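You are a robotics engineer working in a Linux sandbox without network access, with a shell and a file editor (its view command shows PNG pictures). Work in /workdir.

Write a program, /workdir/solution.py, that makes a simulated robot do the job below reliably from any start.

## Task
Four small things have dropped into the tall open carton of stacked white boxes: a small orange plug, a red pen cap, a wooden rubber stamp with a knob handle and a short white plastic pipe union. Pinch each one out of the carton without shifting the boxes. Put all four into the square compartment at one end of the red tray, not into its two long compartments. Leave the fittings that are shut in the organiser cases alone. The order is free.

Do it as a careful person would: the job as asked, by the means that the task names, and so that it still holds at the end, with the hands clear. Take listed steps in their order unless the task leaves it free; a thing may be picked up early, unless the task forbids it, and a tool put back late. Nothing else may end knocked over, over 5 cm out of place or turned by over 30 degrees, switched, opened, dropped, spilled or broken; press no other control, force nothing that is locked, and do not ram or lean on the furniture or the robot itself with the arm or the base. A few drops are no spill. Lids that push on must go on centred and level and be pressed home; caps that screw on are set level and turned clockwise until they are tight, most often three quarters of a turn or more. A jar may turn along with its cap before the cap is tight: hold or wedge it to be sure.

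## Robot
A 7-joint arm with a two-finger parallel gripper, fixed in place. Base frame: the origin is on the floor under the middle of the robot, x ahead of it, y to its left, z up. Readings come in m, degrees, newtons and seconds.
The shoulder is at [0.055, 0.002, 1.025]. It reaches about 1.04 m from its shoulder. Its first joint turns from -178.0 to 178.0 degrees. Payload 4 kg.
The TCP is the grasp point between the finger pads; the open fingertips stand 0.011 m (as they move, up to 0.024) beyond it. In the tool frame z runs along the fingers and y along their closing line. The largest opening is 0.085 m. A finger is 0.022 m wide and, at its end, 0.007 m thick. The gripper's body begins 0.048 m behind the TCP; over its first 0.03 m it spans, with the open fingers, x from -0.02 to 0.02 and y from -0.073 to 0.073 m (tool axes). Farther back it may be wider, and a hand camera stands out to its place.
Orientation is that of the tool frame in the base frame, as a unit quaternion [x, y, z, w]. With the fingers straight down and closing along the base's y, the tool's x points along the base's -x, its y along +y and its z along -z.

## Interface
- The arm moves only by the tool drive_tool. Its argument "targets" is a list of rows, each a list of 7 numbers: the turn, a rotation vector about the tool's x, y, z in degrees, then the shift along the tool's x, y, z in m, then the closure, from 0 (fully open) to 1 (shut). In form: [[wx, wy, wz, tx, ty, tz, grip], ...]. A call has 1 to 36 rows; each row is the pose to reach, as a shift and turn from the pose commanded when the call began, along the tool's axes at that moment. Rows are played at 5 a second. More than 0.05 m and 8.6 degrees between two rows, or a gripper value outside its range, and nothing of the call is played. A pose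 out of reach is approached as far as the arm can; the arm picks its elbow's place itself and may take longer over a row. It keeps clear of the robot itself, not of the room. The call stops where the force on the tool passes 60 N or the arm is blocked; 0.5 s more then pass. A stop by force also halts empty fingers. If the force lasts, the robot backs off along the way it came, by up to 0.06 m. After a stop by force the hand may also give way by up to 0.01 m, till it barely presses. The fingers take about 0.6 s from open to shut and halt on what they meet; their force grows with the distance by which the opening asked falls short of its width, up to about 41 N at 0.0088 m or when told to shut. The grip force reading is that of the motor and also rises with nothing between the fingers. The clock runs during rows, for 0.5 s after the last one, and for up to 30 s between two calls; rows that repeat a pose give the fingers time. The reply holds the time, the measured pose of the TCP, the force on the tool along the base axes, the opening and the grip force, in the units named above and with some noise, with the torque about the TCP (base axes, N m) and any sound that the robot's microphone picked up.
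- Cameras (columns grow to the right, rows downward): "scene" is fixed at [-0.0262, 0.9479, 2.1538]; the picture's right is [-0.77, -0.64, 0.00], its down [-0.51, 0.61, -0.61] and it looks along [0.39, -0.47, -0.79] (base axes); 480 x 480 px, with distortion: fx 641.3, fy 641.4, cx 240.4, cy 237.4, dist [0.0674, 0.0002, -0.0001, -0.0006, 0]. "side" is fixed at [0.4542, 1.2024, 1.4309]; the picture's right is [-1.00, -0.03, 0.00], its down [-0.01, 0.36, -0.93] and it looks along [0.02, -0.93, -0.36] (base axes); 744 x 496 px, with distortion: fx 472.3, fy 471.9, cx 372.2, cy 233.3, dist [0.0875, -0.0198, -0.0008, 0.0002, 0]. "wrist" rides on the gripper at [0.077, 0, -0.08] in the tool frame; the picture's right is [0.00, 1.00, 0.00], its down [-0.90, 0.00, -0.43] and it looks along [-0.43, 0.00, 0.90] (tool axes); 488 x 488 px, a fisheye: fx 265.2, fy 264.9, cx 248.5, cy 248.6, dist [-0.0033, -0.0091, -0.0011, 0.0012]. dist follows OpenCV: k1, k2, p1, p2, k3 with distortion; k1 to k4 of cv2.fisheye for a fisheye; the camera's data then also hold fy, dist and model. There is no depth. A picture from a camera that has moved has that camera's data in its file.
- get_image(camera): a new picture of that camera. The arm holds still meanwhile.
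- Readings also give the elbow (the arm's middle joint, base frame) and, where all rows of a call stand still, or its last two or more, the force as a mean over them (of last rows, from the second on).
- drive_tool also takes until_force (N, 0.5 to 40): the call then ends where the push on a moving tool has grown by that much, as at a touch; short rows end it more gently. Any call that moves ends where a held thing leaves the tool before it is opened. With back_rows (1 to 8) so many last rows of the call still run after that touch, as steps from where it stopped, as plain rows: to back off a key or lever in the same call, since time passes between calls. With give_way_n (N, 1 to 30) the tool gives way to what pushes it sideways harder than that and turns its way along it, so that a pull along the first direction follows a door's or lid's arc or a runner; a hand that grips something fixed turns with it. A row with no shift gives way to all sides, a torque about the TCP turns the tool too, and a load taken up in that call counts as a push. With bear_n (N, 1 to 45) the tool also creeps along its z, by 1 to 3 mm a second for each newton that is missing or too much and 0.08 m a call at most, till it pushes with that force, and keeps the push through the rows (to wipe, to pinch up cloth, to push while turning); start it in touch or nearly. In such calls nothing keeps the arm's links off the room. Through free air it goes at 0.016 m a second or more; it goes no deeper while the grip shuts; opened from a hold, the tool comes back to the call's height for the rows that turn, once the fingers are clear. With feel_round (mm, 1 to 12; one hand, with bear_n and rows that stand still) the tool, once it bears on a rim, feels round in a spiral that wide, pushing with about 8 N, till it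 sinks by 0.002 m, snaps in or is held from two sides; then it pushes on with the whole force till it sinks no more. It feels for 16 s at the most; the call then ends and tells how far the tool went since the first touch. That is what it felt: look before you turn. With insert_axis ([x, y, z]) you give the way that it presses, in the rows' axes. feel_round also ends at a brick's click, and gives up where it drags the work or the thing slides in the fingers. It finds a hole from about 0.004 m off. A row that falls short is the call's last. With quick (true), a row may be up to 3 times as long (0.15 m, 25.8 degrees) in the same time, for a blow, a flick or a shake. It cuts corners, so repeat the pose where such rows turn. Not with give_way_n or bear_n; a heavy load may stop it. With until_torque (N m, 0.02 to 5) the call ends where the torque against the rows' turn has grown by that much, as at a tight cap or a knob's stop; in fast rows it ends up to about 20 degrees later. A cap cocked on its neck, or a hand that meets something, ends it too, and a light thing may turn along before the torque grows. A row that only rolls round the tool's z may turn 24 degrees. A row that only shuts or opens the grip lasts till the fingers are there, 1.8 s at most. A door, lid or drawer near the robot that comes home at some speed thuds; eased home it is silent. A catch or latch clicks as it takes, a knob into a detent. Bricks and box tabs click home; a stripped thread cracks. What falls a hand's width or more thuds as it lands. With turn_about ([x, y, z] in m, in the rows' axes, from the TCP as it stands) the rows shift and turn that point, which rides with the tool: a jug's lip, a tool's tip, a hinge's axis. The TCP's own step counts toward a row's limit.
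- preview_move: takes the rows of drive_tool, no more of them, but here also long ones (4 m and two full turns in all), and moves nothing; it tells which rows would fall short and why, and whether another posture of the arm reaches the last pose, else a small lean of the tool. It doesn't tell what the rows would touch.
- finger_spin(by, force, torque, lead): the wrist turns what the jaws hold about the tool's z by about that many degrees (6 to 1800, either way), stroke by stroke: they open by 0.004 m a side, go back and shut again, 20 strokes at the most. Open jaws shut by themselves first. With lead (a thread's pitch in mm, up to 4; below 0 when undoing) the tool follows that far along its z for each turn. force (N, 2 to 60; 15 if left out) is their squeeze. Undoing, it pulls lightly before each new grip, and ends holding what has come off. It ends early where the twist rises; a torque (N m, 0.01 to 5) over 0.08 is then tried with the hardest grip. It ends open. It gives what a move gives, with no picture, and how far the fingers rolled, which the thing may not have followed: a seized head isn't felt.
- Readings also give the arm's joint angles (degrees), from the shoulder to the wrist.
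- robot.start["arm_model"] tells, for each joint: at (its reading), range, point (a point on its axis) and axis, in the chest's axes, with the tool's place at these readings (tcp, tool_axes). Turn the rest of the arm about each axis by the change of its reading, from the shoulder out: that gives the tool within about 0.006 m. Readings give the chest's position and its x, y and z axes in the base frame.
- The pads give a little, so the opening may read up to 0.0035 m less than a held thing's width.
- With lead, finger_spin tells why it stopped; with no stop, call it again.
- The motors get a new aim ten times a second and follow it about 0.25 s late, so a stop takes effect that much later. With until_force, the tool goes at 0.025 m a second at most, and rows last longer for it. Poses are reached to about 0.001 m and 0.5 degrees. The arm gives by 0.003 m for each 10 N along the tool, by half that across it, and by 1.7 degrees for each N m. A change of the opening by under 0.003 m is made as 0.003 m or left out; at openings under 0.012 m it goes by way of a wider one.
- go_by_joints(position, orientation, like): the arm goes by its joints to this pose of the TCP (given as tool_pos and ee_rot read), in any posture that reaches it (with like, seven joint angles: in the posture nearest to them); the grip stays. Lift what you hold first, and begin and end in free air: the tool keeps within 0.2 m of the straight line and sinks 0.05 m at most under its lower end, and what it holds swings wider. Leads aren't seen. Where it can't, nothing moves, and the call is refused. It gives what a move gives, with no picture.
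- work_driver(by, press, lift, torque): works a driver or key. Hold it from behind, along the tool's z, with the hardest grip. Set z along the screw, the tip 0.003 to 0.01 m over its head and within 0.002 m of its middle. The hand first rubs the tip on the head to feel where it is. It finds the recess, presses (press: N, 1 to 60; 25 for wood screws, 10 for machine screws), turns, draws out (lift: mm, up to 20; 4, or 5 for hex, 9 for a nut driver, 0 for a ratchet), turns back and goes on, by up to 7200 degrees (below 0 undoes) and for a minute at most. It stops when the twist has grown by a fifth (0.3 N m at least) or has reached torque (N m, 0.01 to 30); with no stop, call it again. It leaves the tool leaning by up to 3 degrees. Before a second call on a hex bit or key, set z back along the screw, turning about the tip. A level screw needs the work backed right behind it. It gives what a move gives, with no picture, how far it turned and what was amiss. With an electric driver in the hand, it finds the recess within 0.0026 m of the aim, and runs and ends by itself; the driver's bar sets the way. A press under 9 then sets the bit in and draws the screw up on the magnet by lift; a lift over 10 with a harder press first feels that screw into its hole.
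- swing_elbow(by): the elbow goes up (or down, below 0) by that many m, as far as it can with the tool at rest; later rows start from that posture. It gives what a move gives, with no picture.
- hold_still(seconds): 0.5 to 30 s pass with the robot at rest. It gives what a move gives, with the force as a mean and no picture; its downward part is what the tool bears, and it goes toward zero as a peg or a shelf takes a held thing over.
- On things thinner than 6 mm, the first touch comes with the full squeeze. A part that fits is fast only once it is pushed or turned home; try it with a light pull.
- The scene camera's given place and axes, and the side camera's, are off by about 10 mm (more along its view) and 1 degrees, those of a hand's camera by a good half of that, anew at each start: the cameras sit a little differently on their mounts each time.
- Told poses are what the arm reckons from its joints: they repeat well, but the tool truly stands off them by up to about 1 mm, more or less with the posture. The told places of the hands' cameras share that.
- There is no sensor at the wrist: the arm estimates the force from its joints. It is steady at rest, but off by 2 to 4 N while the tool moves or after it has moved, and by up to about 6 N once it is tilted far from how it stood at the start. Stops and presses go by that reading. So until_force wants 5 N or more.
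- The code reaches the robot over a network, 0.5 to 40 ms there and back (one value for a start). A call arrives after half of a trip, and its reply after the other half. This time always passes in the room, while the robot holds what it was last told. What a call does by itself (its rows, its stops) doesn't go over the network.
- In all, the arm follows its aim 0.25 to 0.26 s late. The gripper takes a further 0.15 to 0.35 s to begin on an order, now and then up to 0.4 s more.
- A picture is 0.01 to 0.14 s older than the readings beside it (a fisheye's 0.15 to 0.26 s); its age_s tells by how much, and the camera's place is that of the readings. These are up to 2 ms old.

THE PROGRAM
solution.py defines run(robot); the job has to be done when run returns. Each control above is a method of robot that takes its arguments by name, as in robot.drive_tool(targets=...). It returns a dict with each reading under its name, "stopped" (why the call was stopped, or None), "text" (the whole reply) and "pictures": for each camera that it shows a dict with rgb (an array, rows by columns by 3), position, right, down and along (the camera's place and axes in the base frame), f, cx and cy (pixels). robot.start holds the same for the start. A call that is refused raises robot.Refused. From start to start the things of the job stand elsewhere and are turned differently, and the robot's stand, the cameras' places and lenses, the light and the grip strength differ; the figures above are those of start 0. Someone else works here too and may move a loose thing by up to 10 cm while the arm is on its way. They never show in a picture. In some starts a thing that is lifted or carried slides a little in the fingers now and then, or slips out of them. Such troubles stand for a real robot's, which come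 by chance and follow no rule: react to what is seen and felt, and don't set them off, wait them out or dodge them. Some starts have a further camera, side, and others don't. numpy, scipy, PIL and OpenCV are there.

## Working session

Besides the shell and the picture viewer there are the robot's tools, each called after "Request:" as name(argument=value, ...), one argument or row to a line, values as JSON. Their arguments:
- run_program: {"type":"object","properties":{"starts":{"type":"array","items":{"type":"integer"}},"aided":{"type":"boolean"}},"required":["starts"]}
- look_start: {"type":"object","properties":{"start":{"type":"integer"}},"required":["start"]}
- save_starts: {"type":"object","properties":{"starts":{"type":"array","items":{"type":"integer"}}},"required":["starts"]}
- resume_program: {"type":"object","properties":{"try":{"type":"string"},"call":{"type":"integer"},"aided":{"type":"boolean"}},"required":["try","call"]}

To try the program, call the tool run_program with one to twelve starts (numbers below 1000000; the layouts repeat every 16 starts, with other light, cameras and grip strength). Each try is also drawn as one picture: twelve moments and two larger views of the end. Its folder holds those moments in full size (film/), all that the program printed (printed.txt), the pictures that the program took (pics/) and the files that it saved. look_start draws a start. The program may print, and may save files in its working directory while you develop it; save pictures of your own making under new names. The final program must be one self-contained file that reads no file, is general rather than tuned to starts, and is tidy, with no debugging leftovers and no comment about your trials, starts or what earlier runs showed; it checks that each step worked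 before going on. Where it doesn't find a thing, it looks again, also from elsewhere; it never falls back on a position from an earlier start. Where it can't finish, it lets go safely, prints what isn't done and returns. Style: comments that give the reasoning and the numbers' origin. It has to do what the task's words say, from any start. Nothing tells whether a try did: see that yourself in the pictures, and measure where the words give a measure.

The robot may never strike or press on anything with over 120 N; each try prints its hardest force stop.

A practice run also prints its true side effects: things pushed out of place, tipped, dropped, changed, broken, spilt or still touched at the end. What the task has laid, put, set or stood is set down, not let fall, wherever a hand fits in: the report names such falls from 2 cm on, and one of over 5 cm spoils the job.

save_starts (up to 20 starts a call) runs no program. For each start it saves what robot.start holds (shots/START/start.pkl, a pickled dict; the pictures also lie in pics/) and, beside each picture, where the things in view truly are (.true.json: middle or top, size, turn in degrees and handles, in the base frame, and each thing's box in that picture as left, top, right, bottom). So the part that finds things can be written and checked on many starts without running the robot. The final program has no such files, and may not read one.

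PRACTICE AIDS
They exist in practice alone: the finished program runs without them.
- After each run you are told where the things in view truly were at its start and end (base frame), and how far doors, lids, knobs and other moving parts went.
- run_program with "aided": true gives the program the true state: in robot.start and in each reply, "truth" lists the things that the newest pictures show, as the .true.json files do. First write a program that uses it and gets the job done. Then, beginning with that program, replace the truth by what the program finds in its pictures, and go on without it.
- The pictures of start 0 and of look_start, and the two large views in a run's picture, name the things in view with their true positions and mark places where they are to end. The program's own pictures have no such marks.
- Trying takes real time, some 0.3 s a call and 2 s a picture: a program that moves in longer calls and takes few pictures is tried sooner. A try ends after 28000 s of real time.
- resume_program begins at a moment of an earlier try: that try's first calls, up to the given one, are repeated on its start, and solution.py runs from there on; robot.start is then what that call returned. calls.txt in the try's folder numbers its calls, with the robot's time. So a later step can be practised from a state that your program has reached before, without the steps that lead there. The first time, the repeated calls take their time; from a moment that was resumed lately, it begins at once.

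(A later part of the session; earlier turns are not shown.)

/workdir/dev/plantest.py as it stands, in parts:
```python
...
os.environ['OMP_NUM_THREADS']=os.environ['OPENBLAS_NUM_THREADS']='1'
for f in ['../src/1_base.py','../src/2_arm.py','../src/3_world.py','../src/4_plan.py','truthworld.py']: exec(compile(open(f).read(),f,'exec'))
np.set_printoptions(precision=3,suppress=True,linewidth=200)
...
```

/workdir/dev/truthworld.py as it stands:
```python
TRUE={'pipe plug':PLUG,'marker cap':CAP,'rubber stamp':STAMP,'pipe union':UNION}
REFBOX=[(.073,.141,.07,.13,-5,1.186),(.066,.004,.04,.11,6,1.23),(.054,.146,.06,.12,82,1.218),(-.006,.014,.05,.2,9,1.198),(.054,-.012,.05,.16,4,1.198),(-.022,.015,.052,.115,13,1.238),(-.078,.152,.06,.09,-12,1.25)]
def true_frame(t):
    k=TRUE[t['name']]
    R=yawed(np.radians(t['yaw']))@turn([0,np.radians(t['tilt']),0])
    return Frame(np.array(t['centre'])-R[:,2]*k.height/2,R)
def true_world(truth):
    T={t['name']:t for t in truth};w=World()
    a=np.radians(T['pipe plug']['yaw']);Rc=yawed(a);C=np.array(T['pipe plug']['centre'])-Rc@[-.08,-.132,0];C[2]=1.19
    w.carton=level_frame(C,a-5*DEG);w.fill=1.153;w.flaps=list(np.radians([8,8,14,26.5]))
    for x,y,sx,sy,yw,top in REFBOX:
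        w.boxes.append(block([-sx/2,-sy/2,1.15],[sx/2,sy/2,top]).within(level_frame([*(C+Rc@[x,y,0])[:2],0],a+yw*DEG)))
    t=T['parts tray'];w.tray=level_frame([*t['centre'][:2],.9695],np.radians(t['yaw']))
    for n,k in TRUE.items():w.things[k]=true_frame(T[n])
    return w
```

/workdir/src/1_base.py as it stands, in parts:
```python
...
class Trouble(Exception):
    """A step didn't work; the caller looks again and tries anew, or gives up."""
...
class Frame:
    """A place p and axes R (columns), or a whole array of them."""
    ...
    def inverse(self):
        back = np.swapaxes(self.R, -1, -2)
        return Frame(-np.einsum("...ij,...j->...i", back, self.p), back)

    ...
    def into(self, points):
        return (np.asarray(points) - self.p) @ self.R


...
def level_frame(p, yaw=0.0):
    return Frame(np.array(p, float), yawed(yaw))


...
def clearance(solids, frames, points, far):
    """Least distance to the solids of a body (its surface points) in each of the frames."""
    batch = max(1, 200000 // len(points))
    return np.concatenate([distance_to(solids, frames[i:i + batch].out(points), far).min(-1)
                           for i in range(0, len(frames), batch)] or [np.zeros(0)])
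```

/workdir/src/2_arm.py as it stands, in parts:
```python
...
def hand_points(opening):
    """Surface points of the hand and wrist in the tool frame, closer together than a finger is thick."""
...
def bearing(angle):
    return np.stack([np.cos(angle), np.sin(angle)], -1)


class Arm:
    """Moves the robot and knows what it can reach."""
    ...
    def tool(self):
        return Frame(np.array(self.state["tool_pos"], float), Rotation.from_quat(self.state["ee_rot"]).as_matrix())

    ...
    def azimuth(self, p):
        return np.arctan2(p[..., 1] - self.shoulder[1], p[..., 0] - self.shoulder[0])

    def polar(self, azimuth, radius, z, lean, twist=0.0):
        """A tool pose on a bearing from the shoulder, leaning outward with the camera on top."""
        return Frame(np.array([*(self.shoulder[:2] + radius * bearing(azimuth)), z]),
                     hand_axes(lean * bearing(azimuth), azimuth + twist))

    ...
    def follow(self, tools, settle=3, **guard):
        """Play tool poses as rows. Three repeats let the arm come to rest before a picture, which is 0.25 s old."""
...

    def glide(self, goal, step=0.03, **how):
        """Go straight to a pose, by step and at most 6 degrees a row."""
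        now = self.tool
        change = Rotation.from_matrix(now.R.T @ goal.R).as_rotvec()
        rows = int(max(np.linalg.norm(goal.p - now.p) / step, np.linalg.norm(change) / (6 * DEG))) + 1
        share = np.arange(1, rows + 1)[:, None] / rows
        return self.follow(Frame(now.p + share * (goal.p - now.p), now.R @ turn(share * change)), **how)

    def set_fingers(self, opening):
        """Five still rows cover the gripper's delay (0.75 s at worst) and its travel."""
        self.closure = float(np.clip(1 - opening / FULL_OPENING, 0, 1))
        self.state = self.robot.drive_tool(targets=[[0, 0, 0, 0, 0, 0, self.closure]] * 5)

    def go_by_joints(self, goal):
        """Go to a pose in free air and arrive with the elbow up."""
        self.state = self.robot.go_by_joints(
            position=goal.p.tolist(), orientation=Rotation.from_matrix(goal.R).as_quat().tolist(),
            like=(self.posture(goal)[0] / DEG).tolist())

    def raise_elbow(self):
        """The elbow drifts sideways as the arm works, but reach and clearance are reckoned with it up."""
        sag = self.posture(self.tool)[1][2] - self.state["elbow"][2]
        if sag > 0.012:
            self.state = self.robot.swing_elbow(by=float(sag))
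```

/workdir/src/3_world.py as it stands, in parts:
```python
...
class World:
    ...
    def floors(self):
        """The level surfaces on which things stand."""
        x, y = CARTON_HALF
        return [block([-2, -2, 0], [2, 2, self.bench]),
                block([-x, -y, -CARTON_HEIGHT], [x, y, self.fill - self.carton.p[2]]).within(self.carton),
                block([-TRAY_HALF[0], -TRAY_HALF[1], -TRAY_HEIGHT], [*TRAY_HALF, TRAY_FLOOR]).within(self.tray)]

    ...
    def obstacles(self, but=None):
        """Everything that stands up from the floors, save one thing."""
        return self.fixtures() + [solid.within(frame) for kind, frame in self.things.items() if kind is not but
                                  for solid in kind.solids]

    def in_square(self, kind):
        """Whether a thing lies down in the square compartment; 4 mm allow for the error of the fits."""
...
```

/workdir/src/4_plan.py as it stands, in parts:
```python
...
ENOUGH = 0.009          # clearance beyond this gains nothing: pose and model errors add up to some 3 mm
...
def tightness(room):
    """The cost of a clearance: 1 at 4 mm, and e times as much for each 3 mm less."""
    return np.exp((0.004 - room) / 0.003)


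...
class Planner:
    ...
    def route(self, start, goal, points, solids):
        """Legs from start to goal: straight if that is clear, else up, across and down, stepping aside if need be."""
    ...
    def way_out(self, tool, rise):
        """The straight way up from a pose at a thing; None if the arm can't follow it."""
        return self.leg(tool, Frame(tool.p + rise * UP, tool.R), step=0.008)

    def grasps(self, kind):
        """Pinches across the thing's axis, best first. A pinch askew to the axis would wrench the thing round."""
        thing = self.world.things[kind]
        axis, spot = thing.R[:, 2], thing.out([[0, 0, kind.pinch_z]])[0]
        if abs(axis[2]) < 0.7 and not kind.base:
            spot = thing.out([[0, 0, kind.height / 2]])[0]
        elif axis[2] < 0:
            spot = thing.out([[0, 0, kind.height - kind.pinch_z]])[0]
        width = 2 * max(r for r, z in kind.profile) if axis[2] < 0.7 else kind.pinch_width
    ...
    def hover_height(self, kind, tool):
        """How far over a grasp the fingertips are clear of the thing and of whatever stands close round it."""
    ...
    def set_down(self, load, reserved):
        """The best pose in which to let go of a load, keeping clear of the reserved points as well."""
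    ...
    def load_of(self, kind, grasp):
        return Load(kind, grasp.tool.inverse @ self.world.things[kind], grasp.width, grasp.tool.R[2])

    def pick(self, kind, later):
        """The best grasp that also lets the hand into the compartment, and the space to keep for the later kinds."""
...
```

```bash
cd /workdir; python - <<'E'
s=open('src/4_plan.py').read()
s=s.replace('''    def grasps(self, kind):''','''    def lift(self, tool, points, kind, rise):
        """The way up with a thing in the fingers, slanted a little if that draws it away from what stands beside it."""
        solids, ways = self.world.obstacles(but=kind), []
        for slant in [np.zeros(2)] + [r * bearing(a) for r in (0.1, 0.25) for a in np.arange(8) * np.pi / 4]:
            way = self.leg(tool, Frame(tool.p + rise * np.append(slant, 1), tool.R), step=0.006)
            if way is not None:
                ways.append((tightness(clearance(solids, way, points, ENOUGH)).mean() + 0.2 * np.hypot(*slant), way))
        if not ways:
            raise Trouble("the arm can't lift from here")
        return min(ways, key=lambda item: item[0])[1]

    def grasps(self, kind):''')
open('src/4_plan.py','w').write(s)
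s=open('src/2_arm.py').read()
s=s.replace('''    def glide(self''','''    def travel(self, poses, **how):
        """Follow closely spaced poses, leaving out as many as rows of 30 mm and 7.5 degrees allow."""
        kept, last = [], self.tool
        for index in range(len(poses) - 1):
            step = last.inverse @ poses[index + 1]
            if np.linalg.norm(step.p) > 0.03 or Rotation.from_matrix(step.R).magnitude() > 7.5 * DEG:
                kept.append(index)
                last = poses[index]
        return self.follow(poses[kept + [len(poses) - 1]], **how)

    def glide(self''')
open('src/2_arm.py','w').write(s)
E
cat > dev/aided_tail.py <<'E'

import pickle, time
class Rec:
    def __init__(s,robot):
        s.r=robot;s.start=robot.start;s.Refused=robot.Refused;s.log=[];s.tag='';s.state=robot.start;s.f=open('log.txt','w');s.n=0
    def say(s,*a): print(*a,file=s.f,flush=True)
    def __getattr__(s,n):
        def call(**k):
            r=getattr(s.r,n)(**k);s.n+=1
            if n=='get_image':
                s.log.append(dict(r,tag=s.tag,state={a:b for a,b in s.state.items() if a not in('pictures','truth')}));s.say(s.n,'picture',s.tag)
            else:
                s.state=r;s.say(s.n,n,len(k.get('targets',[])),{a:b for a,b in k.items() if a not in('targets','like','orientation')},'t',r['time_s'],r['tool_pos'],'F',r['wrist_force'],'w',r['gripper_width'],r['grip_force'],'q',np.round(r['joint angles']).astype(int).tolist(),r['stopped'],[l for l in r['text'].split('\n') if ':' not in l[:16] or 'sound' in l][1:])
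            return r
        return call
def run(robot):
    np.set_printoptions(precision=4,suppress=True,linewidth=200)
    rec=Rec(robot)
    try: job(rec)
    except Trouble as e: print('TROUBLE',e)
    finally: pickle.dump(dict(log=rec.log,start=robot.start),open('log.pkl','wb'))
def job(rec):
    arm=Arm(rec);w=true_world(rec.start['truth']);pl=Planner(arm,w)
    def look(tag):
        rec.tag=tag;r=rec.get_image(camera='wrist');seen=[]
        for t in r['truth']:
            if t['name'] in TRUE:
                k=TRUE[t['name']];f=true_frame(t);d=np.linalg.norm(f.p-w.things[k].p);w.things[k]=f;seen.append(k)
                if d>.002:rec.say('   moved',k.name,round(d,4),t)
            if t['name']=='parts tray':
                f=level_frame([*t['centre'][:2],.9695],np.radians(t['yaw']))
                if np.linalg.norm(f.p-w.tray.p)>.001:rec.say('   tray moved',f.p-w.tray.p);print('tray moved',f.p-w.tray.p)
                w.tray=f
        return seen
    def travel(goal,load=None):
        hand=hand_points(round(arm.opening,3));pts=hand if load is None else np.vstack([hand,load.body])
        legs=pl.route(arm.tool,goal,pts,w.obstacles(but=load and load.kind)+w.floors())
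        for leg in legs:
            if not arm.travel(leg,settle=3*(leg is legs[-1])):raise Trouble('stopped '+str(arm.state['stopped']))
        arm.raise_elbow()
    t=arm.tool;arm.glide(Frame(np.array([*t.p[:2],1.24]),t.R),settle=0)
    arm.glide(arm.polar(arm.azimuth(t.p),.34,1.35,35*DEG,np.sign(arm.state['joint angles'][6])*90*DEG),settle=0)
    arm.go_by_joints(arm.polar(arm.azimuth(w.tray.p),.36,1.38,42*DEG))
    for n,k in enumerate(KINDS):
      try:
        for attempt in range(3):
            g,res=pl.pick(k,KINDS[n+1:]);before=w.things[k]
            travel(pl.way_out(g.tool,pl.hover_height(k,g.tool))[-1]);arm.set_fingers(g.opening)
            look('hover '+k.name)
            if np.linalg.norm(before.p-w.things[k].p)<.002:break
            print('moved',k.name,w.carton.into(before.p),w.carton.into(w.things[k].p))
        arm.travel(pl.leg(arm.tool,g.tool,.008),until_force=8);look('at '+k.name);rec.say('   err',arm.tool.p-g.tool.p)
        arm.set_fingers(g.width-.009);look('shut '+k.name)
        load=pl.load_of(k,replace(g,tool=arm.tool));pts=np.vstack([hand_points(round(arm.opening,3)),load.body])
        def check(tag):
            look(tag+' '+k.name);h=arm.tool.inverse@w.things[k];d=h.p-load.held.p;a=np.degrees(np.arccos(np.clip(h.R[:,2]@load.held.R[:,2],-1,1)))
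            rec.say('   in hand',d,round(a,1))
            if np.linalg.norm(d)>.003:print('slid',k.name,tag,d,round(a,1),arm.opening)
            return replace(load,held=h) if np.linalg.norm(d)>.002 else load
        ok=arm.travel(pl.lift(arm.tool,pts,k,pl.hover_height(k,g.tool)));load=check('lifted')
        if not ok:raise Trouble('lift '+str(arm.state['stopped']))
        p=pl.set_down(load,res);travel(pl.way_out(p.tool,TRAY_HEIGHT+.05)[-1],load);load=check('over')
        p=pl.set_down(load,res);travel(pl.way_out(p.tool,TRAY_HEIGHT+.02)[-1],load)
        arm.travel(pl.leg(arm.tool,Frame(p.tool.p+.012*UP,p.tool.R),.008),until_force=10);load=check('low')
        arm.glide(Frame(p.tool.p-.008*UP,p.tool.R),step=.001,until_force=5,settle=0);rec.say('   touch',arm.tool.p-p.tool.p,p.room);look('touch '+k.name)
        arm.set_fingers(p.opening);look('open '+k.name)
        arm.travel(pl.way_out(arm.tool,TRAY_HEIGHT+.05));look('left '+k.name)
      except Trouble as e:
        print(k.name,e);rec.say('TROUBLE',e);rec.hold_still(seconds=2);arm.state=rec.state;look('trouble '+k.name)
        rec.tag='trouble';r=rec.get_image(camera='scene');print([t for t in r['truth'] if TRUE.get(t['name']) is k])
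        if arm.opening>k.pinch_width-.005:raise
    travel(arm.polar(arm.azimuth(w.tray.p),.36,1.3,30*DEG));look('end');print([w.in_square(k) for k in KINDS],arm.state['time_s'])
E
cat src/[1-4]*.py dev/truthworld.py dev/aided_tail.py > solution.py
```

```text
(no output)
```

Request:
run_program(
  starts=[0,3],
  aided=true,
)

```text
start 0: the program ran to its end; ended at 170 s after 98 calls; force stops 0; side effects: none; picture: runs/004_start0/film.png
truly, at the start (base frame, m): pipe plug middle [0.601, 0.389, 1.163], turned -135.0 degrees; parts tray middle [0.419, 0.523, 0.926], turned 55.0 degrees; rubber stamp middle [0.477, 0.279, 1.192], turned -45.0 degrees; marker cap middle [0.506, 0.342, 1.174], turned -135.0 degrees; pipe union middle [0.676, 0.355, 1.193], turned 95.0 degrees; right tall carton flap middle [0.526, 0.145, 1.117], turned to 262.0 degrees (shut 0.0, open 190.0); diode box middle [0.594, 0.189, 1.212], turned -129.0 degrees; relay box middle [0.591, 0.209, 1.176], turned -131.0 degrees; hose kit box middle [0.521, 0.278, 1.108], turned -140.0 degrees; hose kit box middle [0.655, 0.117, 1.11], turned -140.0 degrees; breaker box middle [0.686, 0.088, 1.171], turned -140.0 degrees; lamp box middle [0.703, 0.098, 1.202], turned -53.0 degrees; level sender box middle [0.652, 0.234, 1.177], turned -126.0 degrees; tall carton middle [0.638, 0.239, 1.035], turned -135.0 degrees; solenoid box middle [0.664, 0.244, 1.218], turned -122.0 degrees; front tall carton flap middle [0.475, 0.43, 1.117], turned to 243.5 degrees (shut 0.0, open 190.0)
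truly, at the end (base frame, m): pipe plug middle [0.515, 0.618, 0.896], turned -165.0 degrees; parts tray middle [0.419, 0.523, 0.926], turned 55.0 degrees; rubber stamp middle [0.496, 0.585, 0.925], turned -38.0 degrees; marker cap middle [0.521, 0.646, 0.907], turned -109.0 degrees; pipe union middle [0.482, 0.654, 0.926], turned 87.0 degrees; front tall carton flap middle [0.475, 0.43, 1.117], turned to 243.6 degrees (shut 0.0, open 190.0); hose kit box middle [0.521, 0.278, 1.108], turned -140.0 degrees; right tall carton flap middle [0.526, 0.145, 1.117], turned to 262.0 degrees (shut 0.0, open 190.0); diode box middle [0.594, 0.189, 1.212], turned -129.0 degrees; relay box middle [0.591, 0.209, 1.176], turned -131.0 degrees; hose kit box middle [0.62, 0.361, 1.108], turned -140.0 degrees; solenoid box middle [0.664, 0.244, 1.218], turned -122.0 degrees; level sender box middle [0.652, 0.234, 1.177], turned -126.0 degrees
truly, parts that move: right tall carton flap turns from 0 (shut) to 190 (open) degrees: 262 at the start, 262 to 262 on the way, 262 at the end; front tall carton flap turns from 0 (shut) to 190 (open) degrees: 243.5 at the start, 243.5 to 243.6 on the way, 243.6 at the end; left tall carton flap turns from 0 (shut) to 190 (open) degrees: 256 at the start, 256 to 256 on the way, 256 at the end; right taped organiser latch turns from 0 (shut) to 75 (open) degrees: -0 at the start, -0 to -0 on the way, -0 at the end; right grey organiser latch turns from 0 (shut) to 75 (open) degrees: -0 at the start, -0 to -0 on the way, -0 at the end; right scuffed organiser latch turns from 0 (shut) to 75 (open) degrees: -0 at the start, -0 to -0 on the way, -0 at the end; right flat organiser latch turns from 0 (shut) to 75 (open) degrees: -0 at the start, -0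 to -0 on the way, -0 at the end; right slim organiser latch turns from 0 (shut) to 75 (open) degrees: -0 at the start, -0 to -0 on the way, -0 at the end
slid rubber stamp over [-0.0043 -0.0031 -0.0014] 7.4 0.0276
slid rubber stamp low [-0.0004 -0.0049 -0.0007] 7.1 0.0276
slid pipe union lifted [-0.0037  0.0022 -0.0021] 6.8 0.0375
slid pipe union over [-0.0026  0.0043  0.001 ] 6.0 0.0369
slid pipe union low [-0.0019  0.0068 -0.0039] 11.1 0.0369
[True, True, True, True] 170.0

start 3: the program ran to its end; ended at 172 s after 98 calls; force stops 0; side effects: none; picture: runs/004_start3/film.png
truly, at the start (base frame, m): pipe plug middle [0.672, 0.318, 1.163], turned -135.0 degrees; parts tray middle [0.453, 0.552, 0.926], turned -135.0 degrees; rubber stamp middle [0.548, 0.209, 1.192], turned -45.0 degrees; marker cap middle [0.577, 0.271, 1.174], turned -135.0 degrees; pipe union middle [0.798, 0.218, 1.196], turned -37.0 degrees; right tall carton flap middle [0.596, 0.075, 1.117], turned to 262.0 degrees (shut 0.0, open 190.0); hose kit box middle [0.591, 0.207, 1.108], turned -140.0 degrees; relay box middle [0.662, 0.138, 1.176], turned -131.0 degrees; diode box middle [0.664, 0.118, 1.212], turned -129.0 degrees; hose kit box middle [0.726, 0.046, 1.11], turned -140.0 degrees; breaker box middle [0.757, 0.017, 1.171], turned -140.0 degrees; level sender box middle [0.723, 0.164, 1.177], turned -126.0 degrees; tall carton middle [0.709, 0.168, 1.035], turned -135.0 degrees; lamp box middle [0.774, 0.028, 1.202], turned -53.0 degrees; front tall carton flap middle [0.545, 0.359, 1.117], turned to 243.5 degrees (shut 0.0, open 190.0); solenoid box middle [0.735, 0.173, 1.218], turned -122.0 degrees
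truly, at the end (base frame, m): pipe plug middle [0.384, 0.487, 0.896], turned -125.0 degrees; parts tray middle [0.453, 0.552, 0.926], turned -135.0 degrees; rubber stamp middle [0.384, 0.441, 0.925], turned -145.0 degrees; marker cap middle [0.356, 0.461, 0.907], turned -112.0 degrees; pipe union middle [0.352, 0.508, 0.926], turned 56.0 degrees; front tall carton flap middle [0.545, 0.359, 1.117], turned to 243.6 degrees (shut 0.0, open 190.0); hose kit box middle [0.591, 0.207, 1.108], turned -140.0 degrees; right tall carton flap middle [0.596, 0.075, 1.117], turned to 262.0 degrees (shut 0.0, open 190.0); relay box middle [0.662, 0.138, 1.176], turned -131.0 degrees; diode box middle [0.664, 0.118, 1.212], turned -129.0 degrees
truly, parts that move: right tall carton flap turns from 0 (shut) to 190 (open) degrees: 262 at the start, 262 to 262 on the way, 262 at the end; front tall carton flap turns from 0 (shut) to 190 (open) degrees: 243.5 at the start, 243.5 to 243.6 on the way, 243.6 at the end; left tall carton flap turns from 0 (shut) to 190 (open) degrees: 256 at the start, 256 to 256 on the way, 256 at the end; right taped organiser latch turns from 0 (shut) to 75 (open) degrees: -0 at the start, -0 to -0 on the way, -0 at the end; right flat organiser latch turns from 0 (shut) to 75 (open) degrees: -0 at the start, -0 to -0 on the way, -0 at the end
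slid orange plug over [ 0.004  -0.     -0.0002] 29.1 0.022
slid pipe union lifted [-0.0028 -0.002  -0.0025] 5.4 0.0377
slid pipe union over [-0.0026 -0.0032 -0.0026] 6.1 0.0372
slid pipe union low [-0.0029 -0.0052 -0.005 ] 11.2 0.0368
[True, True, True, True] 171.7
```

```bash
cd /workdir; cut -c1-260 runs/004_start3/log.txt | grep -v picture | sed -n '1,32p;85,125p'
```

```text
1 drive_tool 4 {} t 1.3 [0.3734, -0.017, 1.2408] F [0.3, -0.2, -1.6] w 0.0853 0.1 q [113, -27, 69, 70, 29, 118, 148] None []
2 drive_tool 17 {} t 5.3 [0.3993, -0.0178, 1.3497] F [-0.5, 0.8, -0.9] w 0.0853 0.1 q [57, -20, 28, 72, 27, 93, 67] None []
3 go_by_joints 0 {'position': [0.2687284464496833, 0.29324167499421316, 1.38]} t 9.4 [0.2684, 0.2939, 1.3804] F [-0.2, -1.0, 1.2] w 0.0853 0.0 q [53, -14, -1, 70, -1, 83, 1] None []
4 drive_tool 21 {} t 20.6 [0.6675, 0.3147, 1.2348] F [0.2, -0.2, 0.2] w 0.0853 0.0 q [31, 40, 18, 20, -16, 94, 3] None []
5 drive_tool 5 {} t 22.9 [0.6674, 0.3147, 1.235] F [0.2, -0.2, 0.3] w 0.0396 0.0 q [31, 40, 18, 20, -16, 94, 3] None []
7 drive_tool 5 {'until_force': 8} t 26.0 [0.6668, 0.3151, 1.1845] F [0.3, -1.5, 1.8] w 0.0396 0.0 q [33, 38, 18, 33, -14, 86, 5] None []
   err [-0.0003 -0.0003 -0.0002]
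9 drive_tool 5 {} t 28.0 [0.6668, 0.3151, 1.1844] F [0.3, -1.5, 1.9] w 0.0228 30.5 q [33, 38, 18, 33, -14, 86, 5] None []
11 drive_tool 5 {} t 29.6 [0.6671, 0.3156, 1.2344] F [-0.8, 0.4, 0.2] w 0.0228 30.1 q [30, 41, 18, 16, -15, 96, 3] None []
   moved orange plug 0.05 {'name': 'pipe plug', 'centre': [0.673, 0.319, 1.213], 'size': [0.032, 0.03, 0.02], 'yaw': -135.0, 'tilt': 2, 'foot_top_z': [1.203, 1.224]}
   in hand [-0.     -0.0002  0.0002] 0.7
13 drive_tool 1 {} t 31.0 [0.6674, 0.3158, 1.2594] F [-1.0, 0.6, -1.1] w 0.0228 30.2 q [31, 39, 18, 18, -15, 94, 3] None []
14 drive_tool 14 {} t 34.3 [0.3874, 0.4856, 1.2587] F [1.0, -1.5, 1.0] w 0.022 28.2 q [61, 36, 16, 18, -8, 110, -16] None []
15 drive_tool 12 {} t 37.2 [0.3889, 0.4854, 1.0593] F [1.6, 0.2, 1.0] w 0.022 28.3 q [67, 32, 18, 62, -7, 78, -13] None []
   moved orange plug 0.3726 {'name': 'pipe plug', 'centre': [0.388, 0.485, 1.038], 'size': [0.032, 0.03, 0.02], 'yaw': -141.0, 'tilt': 14, 'foot_top_z': [1.024, 1.051]}
   in hand [ 0.004  -0.     -0.0002] 29.1
17 drive_tool 6 {} t 39.8 [0.3807, 0.4855, 1.0288] F [-0.4, -1.1, 0.1] w 0.022 27.8 q [64, 30, 13, 70, -8, 69, 3] None []
18 drive_tool 7 {'until_force': 10} t 44.8 [0.3819, 0.4851, 0.9327] F [0.7, 0.7, 2.0] w 0.022 27.2 q [63, 35, 12, 81, -10, 55, 5] None []
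   moved orange plug 0.1272 {'name': 'pipe plug', 'centre': [0.382, 0.485, 0.911], 'size': [0.032, 0.03, 0.02], 'yaw': -124.0, 'tilt': 13, 'foot_top_z': [0.897, 0.925]}
   in hand [0.0002 0.0008 0.0005] 1.9
20 drive_tool 20 {'until_force': 5} t 48.7 [0.3814, 0.4855, 0.921] F [-0.4, -0.2, -0.2] w 0.022 27.5 q [63, 35, 12, 82, -10, 52, 6] stopped in row 17: the force on the tool changed by as much as was asked; the commanded pose now lies on the row's line, as far 
   touch [-0.0002 -0.0002  0.0002] 0.0073828283
   moved orange plug 0.0121 {'name': 'pipe plug', 'centre': [0.381, 0.486, 0.899], 'size': [0.032, 0.03, 0.02], 'yaw': -124.0, 'tilt': 13, 'foot_top_z': [0.886, 0.913]}
22 drive_tool 5 {} t 50.6 [0.3814, 0.4856, 0.9211] F [-1.0, 0.1, -0.4] w 0.0321 0.1 q [64, 36, 12, 82, -10, 53, 5] None []
   moved orange plug 0.0034 {'name': 'pipe plug', 'centre': [0.383, 0.487, 0.896], 'size': [0.032, 0.03, 0.02], 'yaw': -125.0, 'tilt': 0, 'foot_top_z': [0.886, 0.906]}
24 drive_tool 9 {} t 53.0 [0.3821, 0.4854, 1.0584] F [-0.3, 0.7, -0.4] w 0.0321 0.0 q [63, 30, 12, 65, -7, 75, 3] None []
26 drive_tool 9 {} t 56.6 [0.3831, 0.4862, 1.265] F [1.4, 0.2, -0.5] w 0.0321 0.0 q [58, 35, 11, 17, -9, 111, -1] None []
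27 drive_tool 13 {} t 59.7 [0.5736, 0.2687, 1.2642] F [-0.1, -0.4, 0.0] w 0.0321 0.1 q [31, 34, 18, 19, -14, 110, 3] None []
28 drive_tool 4 {} t 61.0 [0.5746, 0.2702, 1.2406] F [0.8, 0.2, -0.1] w 0.0321 0.1 q [32, 36, 18, 20, -14, 111, 3] None []
29 drive_tool 5 {} t 62.5 [0.5746, 0.2702, 1.2406] F [0.8, 0.1, -0.1] w 0.0349 0.0 q [32, 36, 18, 20, -14, 111, 3] None []
31 drive_tool 5 {'until_force': 8} t 65.4 [0.5747, 0.2692, 1.1987] F [0.0, 0.4, 0.5] w 0.0349 0.1 q [34, 31, 18, 38, -11, 99, 5] None []
   err [ 0.0004 -0.0004  0.0006]
85 drive_tool 18 {} t 151.2 [0.3469, 0.4834, 1.3069] F [-1.1, -0.4, 0.2] w 0.0377 30.0 q [32, 20, -10, 51, -37, 87, 62] None []
86 drive_tool 12 {} t 154.1 [0.3486, 0.4814, 1.1099] F [-0.5, -1.4, 1.3] w 0.0372 28.9 q [30, 20, -11, 88, -44, 59, 88] None []
   moved pipe union 0.5538 {'name': 'pipe union', 'centre': [0.347, 0.492, 1.062], 'size': [0.044, 0.044, 0.08], 'yaw': 59.0, 'tilt': 6, 'foot_top_z': [1.02, 1.105]}
   in hand [-0.0026 -0.0032 -0.0026] 6.1
88 drive_tool 6 {} t 156.1 [0.345, 0.4821, 1.0804] F [1.0, -0.6, 0.3] w 0.0372 28.9 q [30, 14, -14, 106, -56, 35, 94] None []
89 drive_tool 7 {'until_force': 10} t 161.0 [0.3441, 0.482, 0.985] F [-1.1, 0.0, 1.2] w 0.0368 28.5 q [24, 24, -23, 115, -81, 24, 125] None []
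   moved pipe union 0.1235 {'name': 'pipe union', 'centre': [0.349, 0.496, 0.938], 'size': [0.044, 0.044, 0.08], 'yaw': 47.0, 'tilt': 11, 'foot_top_z': [0.894, 0.982]}
   in hand [-0.0029 -0.0052 -0.005 ] 11.2
91 drive_tool 21 {'until_force': 5} t 164.0 [0.3444, 0.4821, 0.9753] F [0.8, -1.6, 3.6] w 0.0368 28.4 q [24, 25, -24, 116, -84, 24, 130] stopped in row 12: the force on the tool changed by as much as was asked; the commanded pose now lies on the row's line, as
   touch [-0.0001  0.0001  0.0025] 0.0013833148
   moved pipe union 0.009 {'name': 'pipe union', 'centre': [0.349, 0.496, 0.929], 'size': [0.044, 0.044, 0.08], 'yaw': 47.0, 'tilt': 11, 'foot_top_z': [0.885, 0.973]}
93 drive_tool 5 {} t 165.8 [0.3444, 0.4821, 0.9754] F [0.8, -1.5, 2.9] w 0.0468 0.0 q [24, 25, -24, 116, -84, 24, 130] None []
   moved pipe union 0.0198 {'name': 'pipe union', 'centre': [0.352, 0.508, 0.926], 'size': [0.044, 0.044, 0.08], 'yaw': 56.0, 'tilt': 0, 'foot_top_z': [0.886, 0.966]}
95 drive_tool 9 {} t 168.1 [0.3448, 0.4815, 1.1126] F [1.8, 0.3, 1.1] w 0.0468 0.1 q [30, 12, -15, 102, -52, 39, 87] None []
97 drive_tool 15 {} t 171.7 [0.2701, 0.2934, 1.3005] F [0.7, 1.7, -0.5] w 0.0468 0.0 q [29, -11, -16, 76, -8, 85, 8] None []
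```

```bash
cd /workdir/dev; cat > sheet.py <<'E'
import sys,pickle,cv2,numpy as np
D=pickle.load(open(f'../runs/{sys.argv[1]}/log.pkl','rb'));tags=sys.argv[2].split(',');out=[]
for i,r in enumerate(D['log']):
    if 'wrist' in r['pictures'] and any(t in r['tag'] for t in tags):
        im=r['pictures']['wrist']['rgb'][110:430,90:410,::-1].copy();cv2.putText(im,f"{i} {r['tag']}",(3,14),0,.45,(0,255,0),1);out.append(im)
n=5;out+=[out[0]*0]*(-len(out)%n)
cv2.imwrite('w.png',np.vstack([np.hstack(out[i:i+n]) for i in range(0,len(out),n)]))
E
python sheet.py 004_start3 hover,shut,over,low,left
```

```text
(no output)
```

View /workdir/dev/w.png

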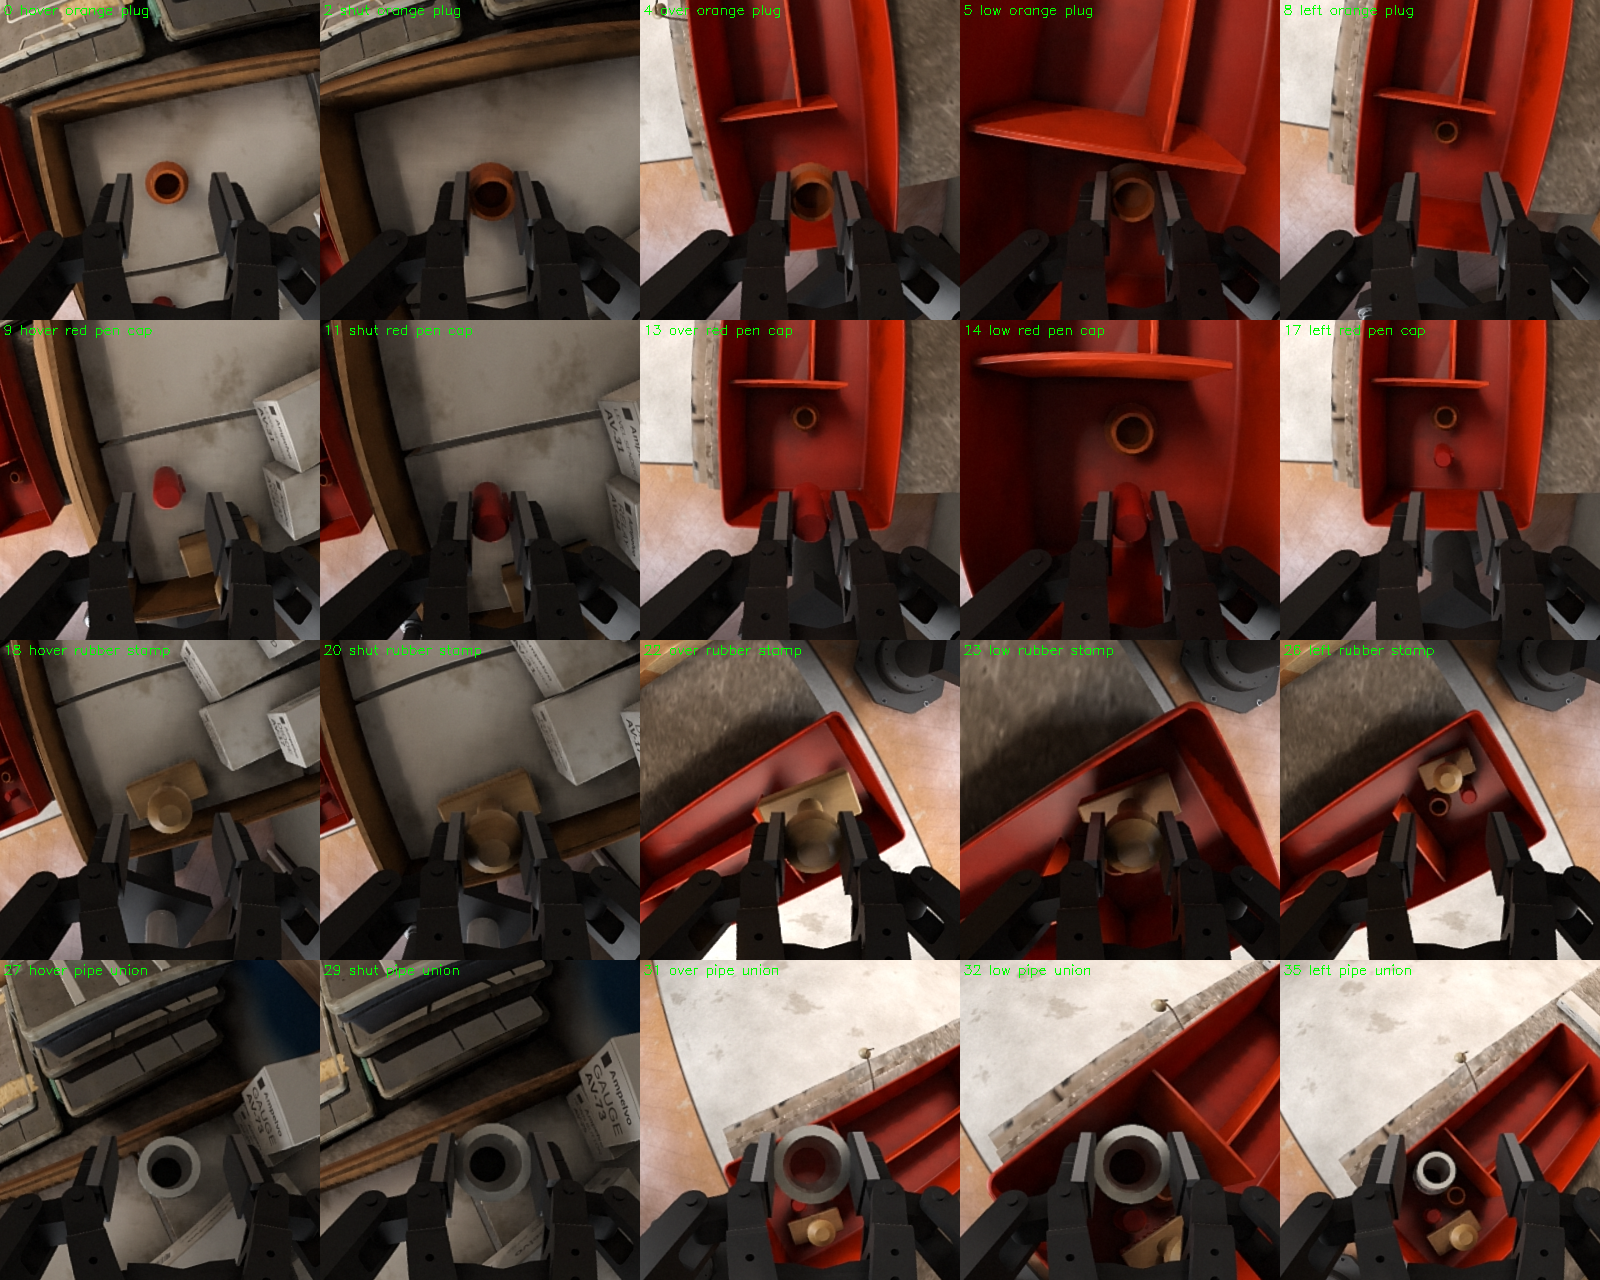

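```bash
cd /workdir; python - <<'E'
s=open('dev/aided_tail.py').read()
s=s.replace('''            look(tag+' '+k.name);h=arm.tool.inverse@w.things[k];d=h.p-load.held.p;a=np.degrees(np.arccos(np.clip(h.R[:,2]@load.held.R[:,2],-1,1)))
            rec.say('   in hand',d,round(a,1))
            if np.linalg.norm(d)>.003:print('slid',k.name,tag,d,round(a,1),arm.opening)
            return replace(load,held=h) if np.linalg.norm(d)>.002 else load
''','''            look(tag+' '+k.name);mid=[[0,0,k.height/2]];d=arm.tool.into(w.things[k].out(mid))[0]-load.held.out(mid)[0]
            a=np.degrees(np.arccos(np.clip(w.things[k].R[2,2],-1,1))-np.arccos(np.clip((arm.tool@load.held).R[2,2],-1,1)))
            rec.say('   in hand',d,round(a,1))
            if np.linalg.norm(d)>.002 or abs(a)>4:print('slid',k.name,tag,d,round(a,1),arm.opening)
            return replace(load,held=Frame(load.held.p+d,load.held.R)) if np.linalg.norm(d)>.002 else load
''')
open('dev/aided_tail.py','w').write(s)
E
cat src/[1-4]*.py dev/truthworld.py dev/aided_tail.py > solution.py
```

```text
(no output)
```

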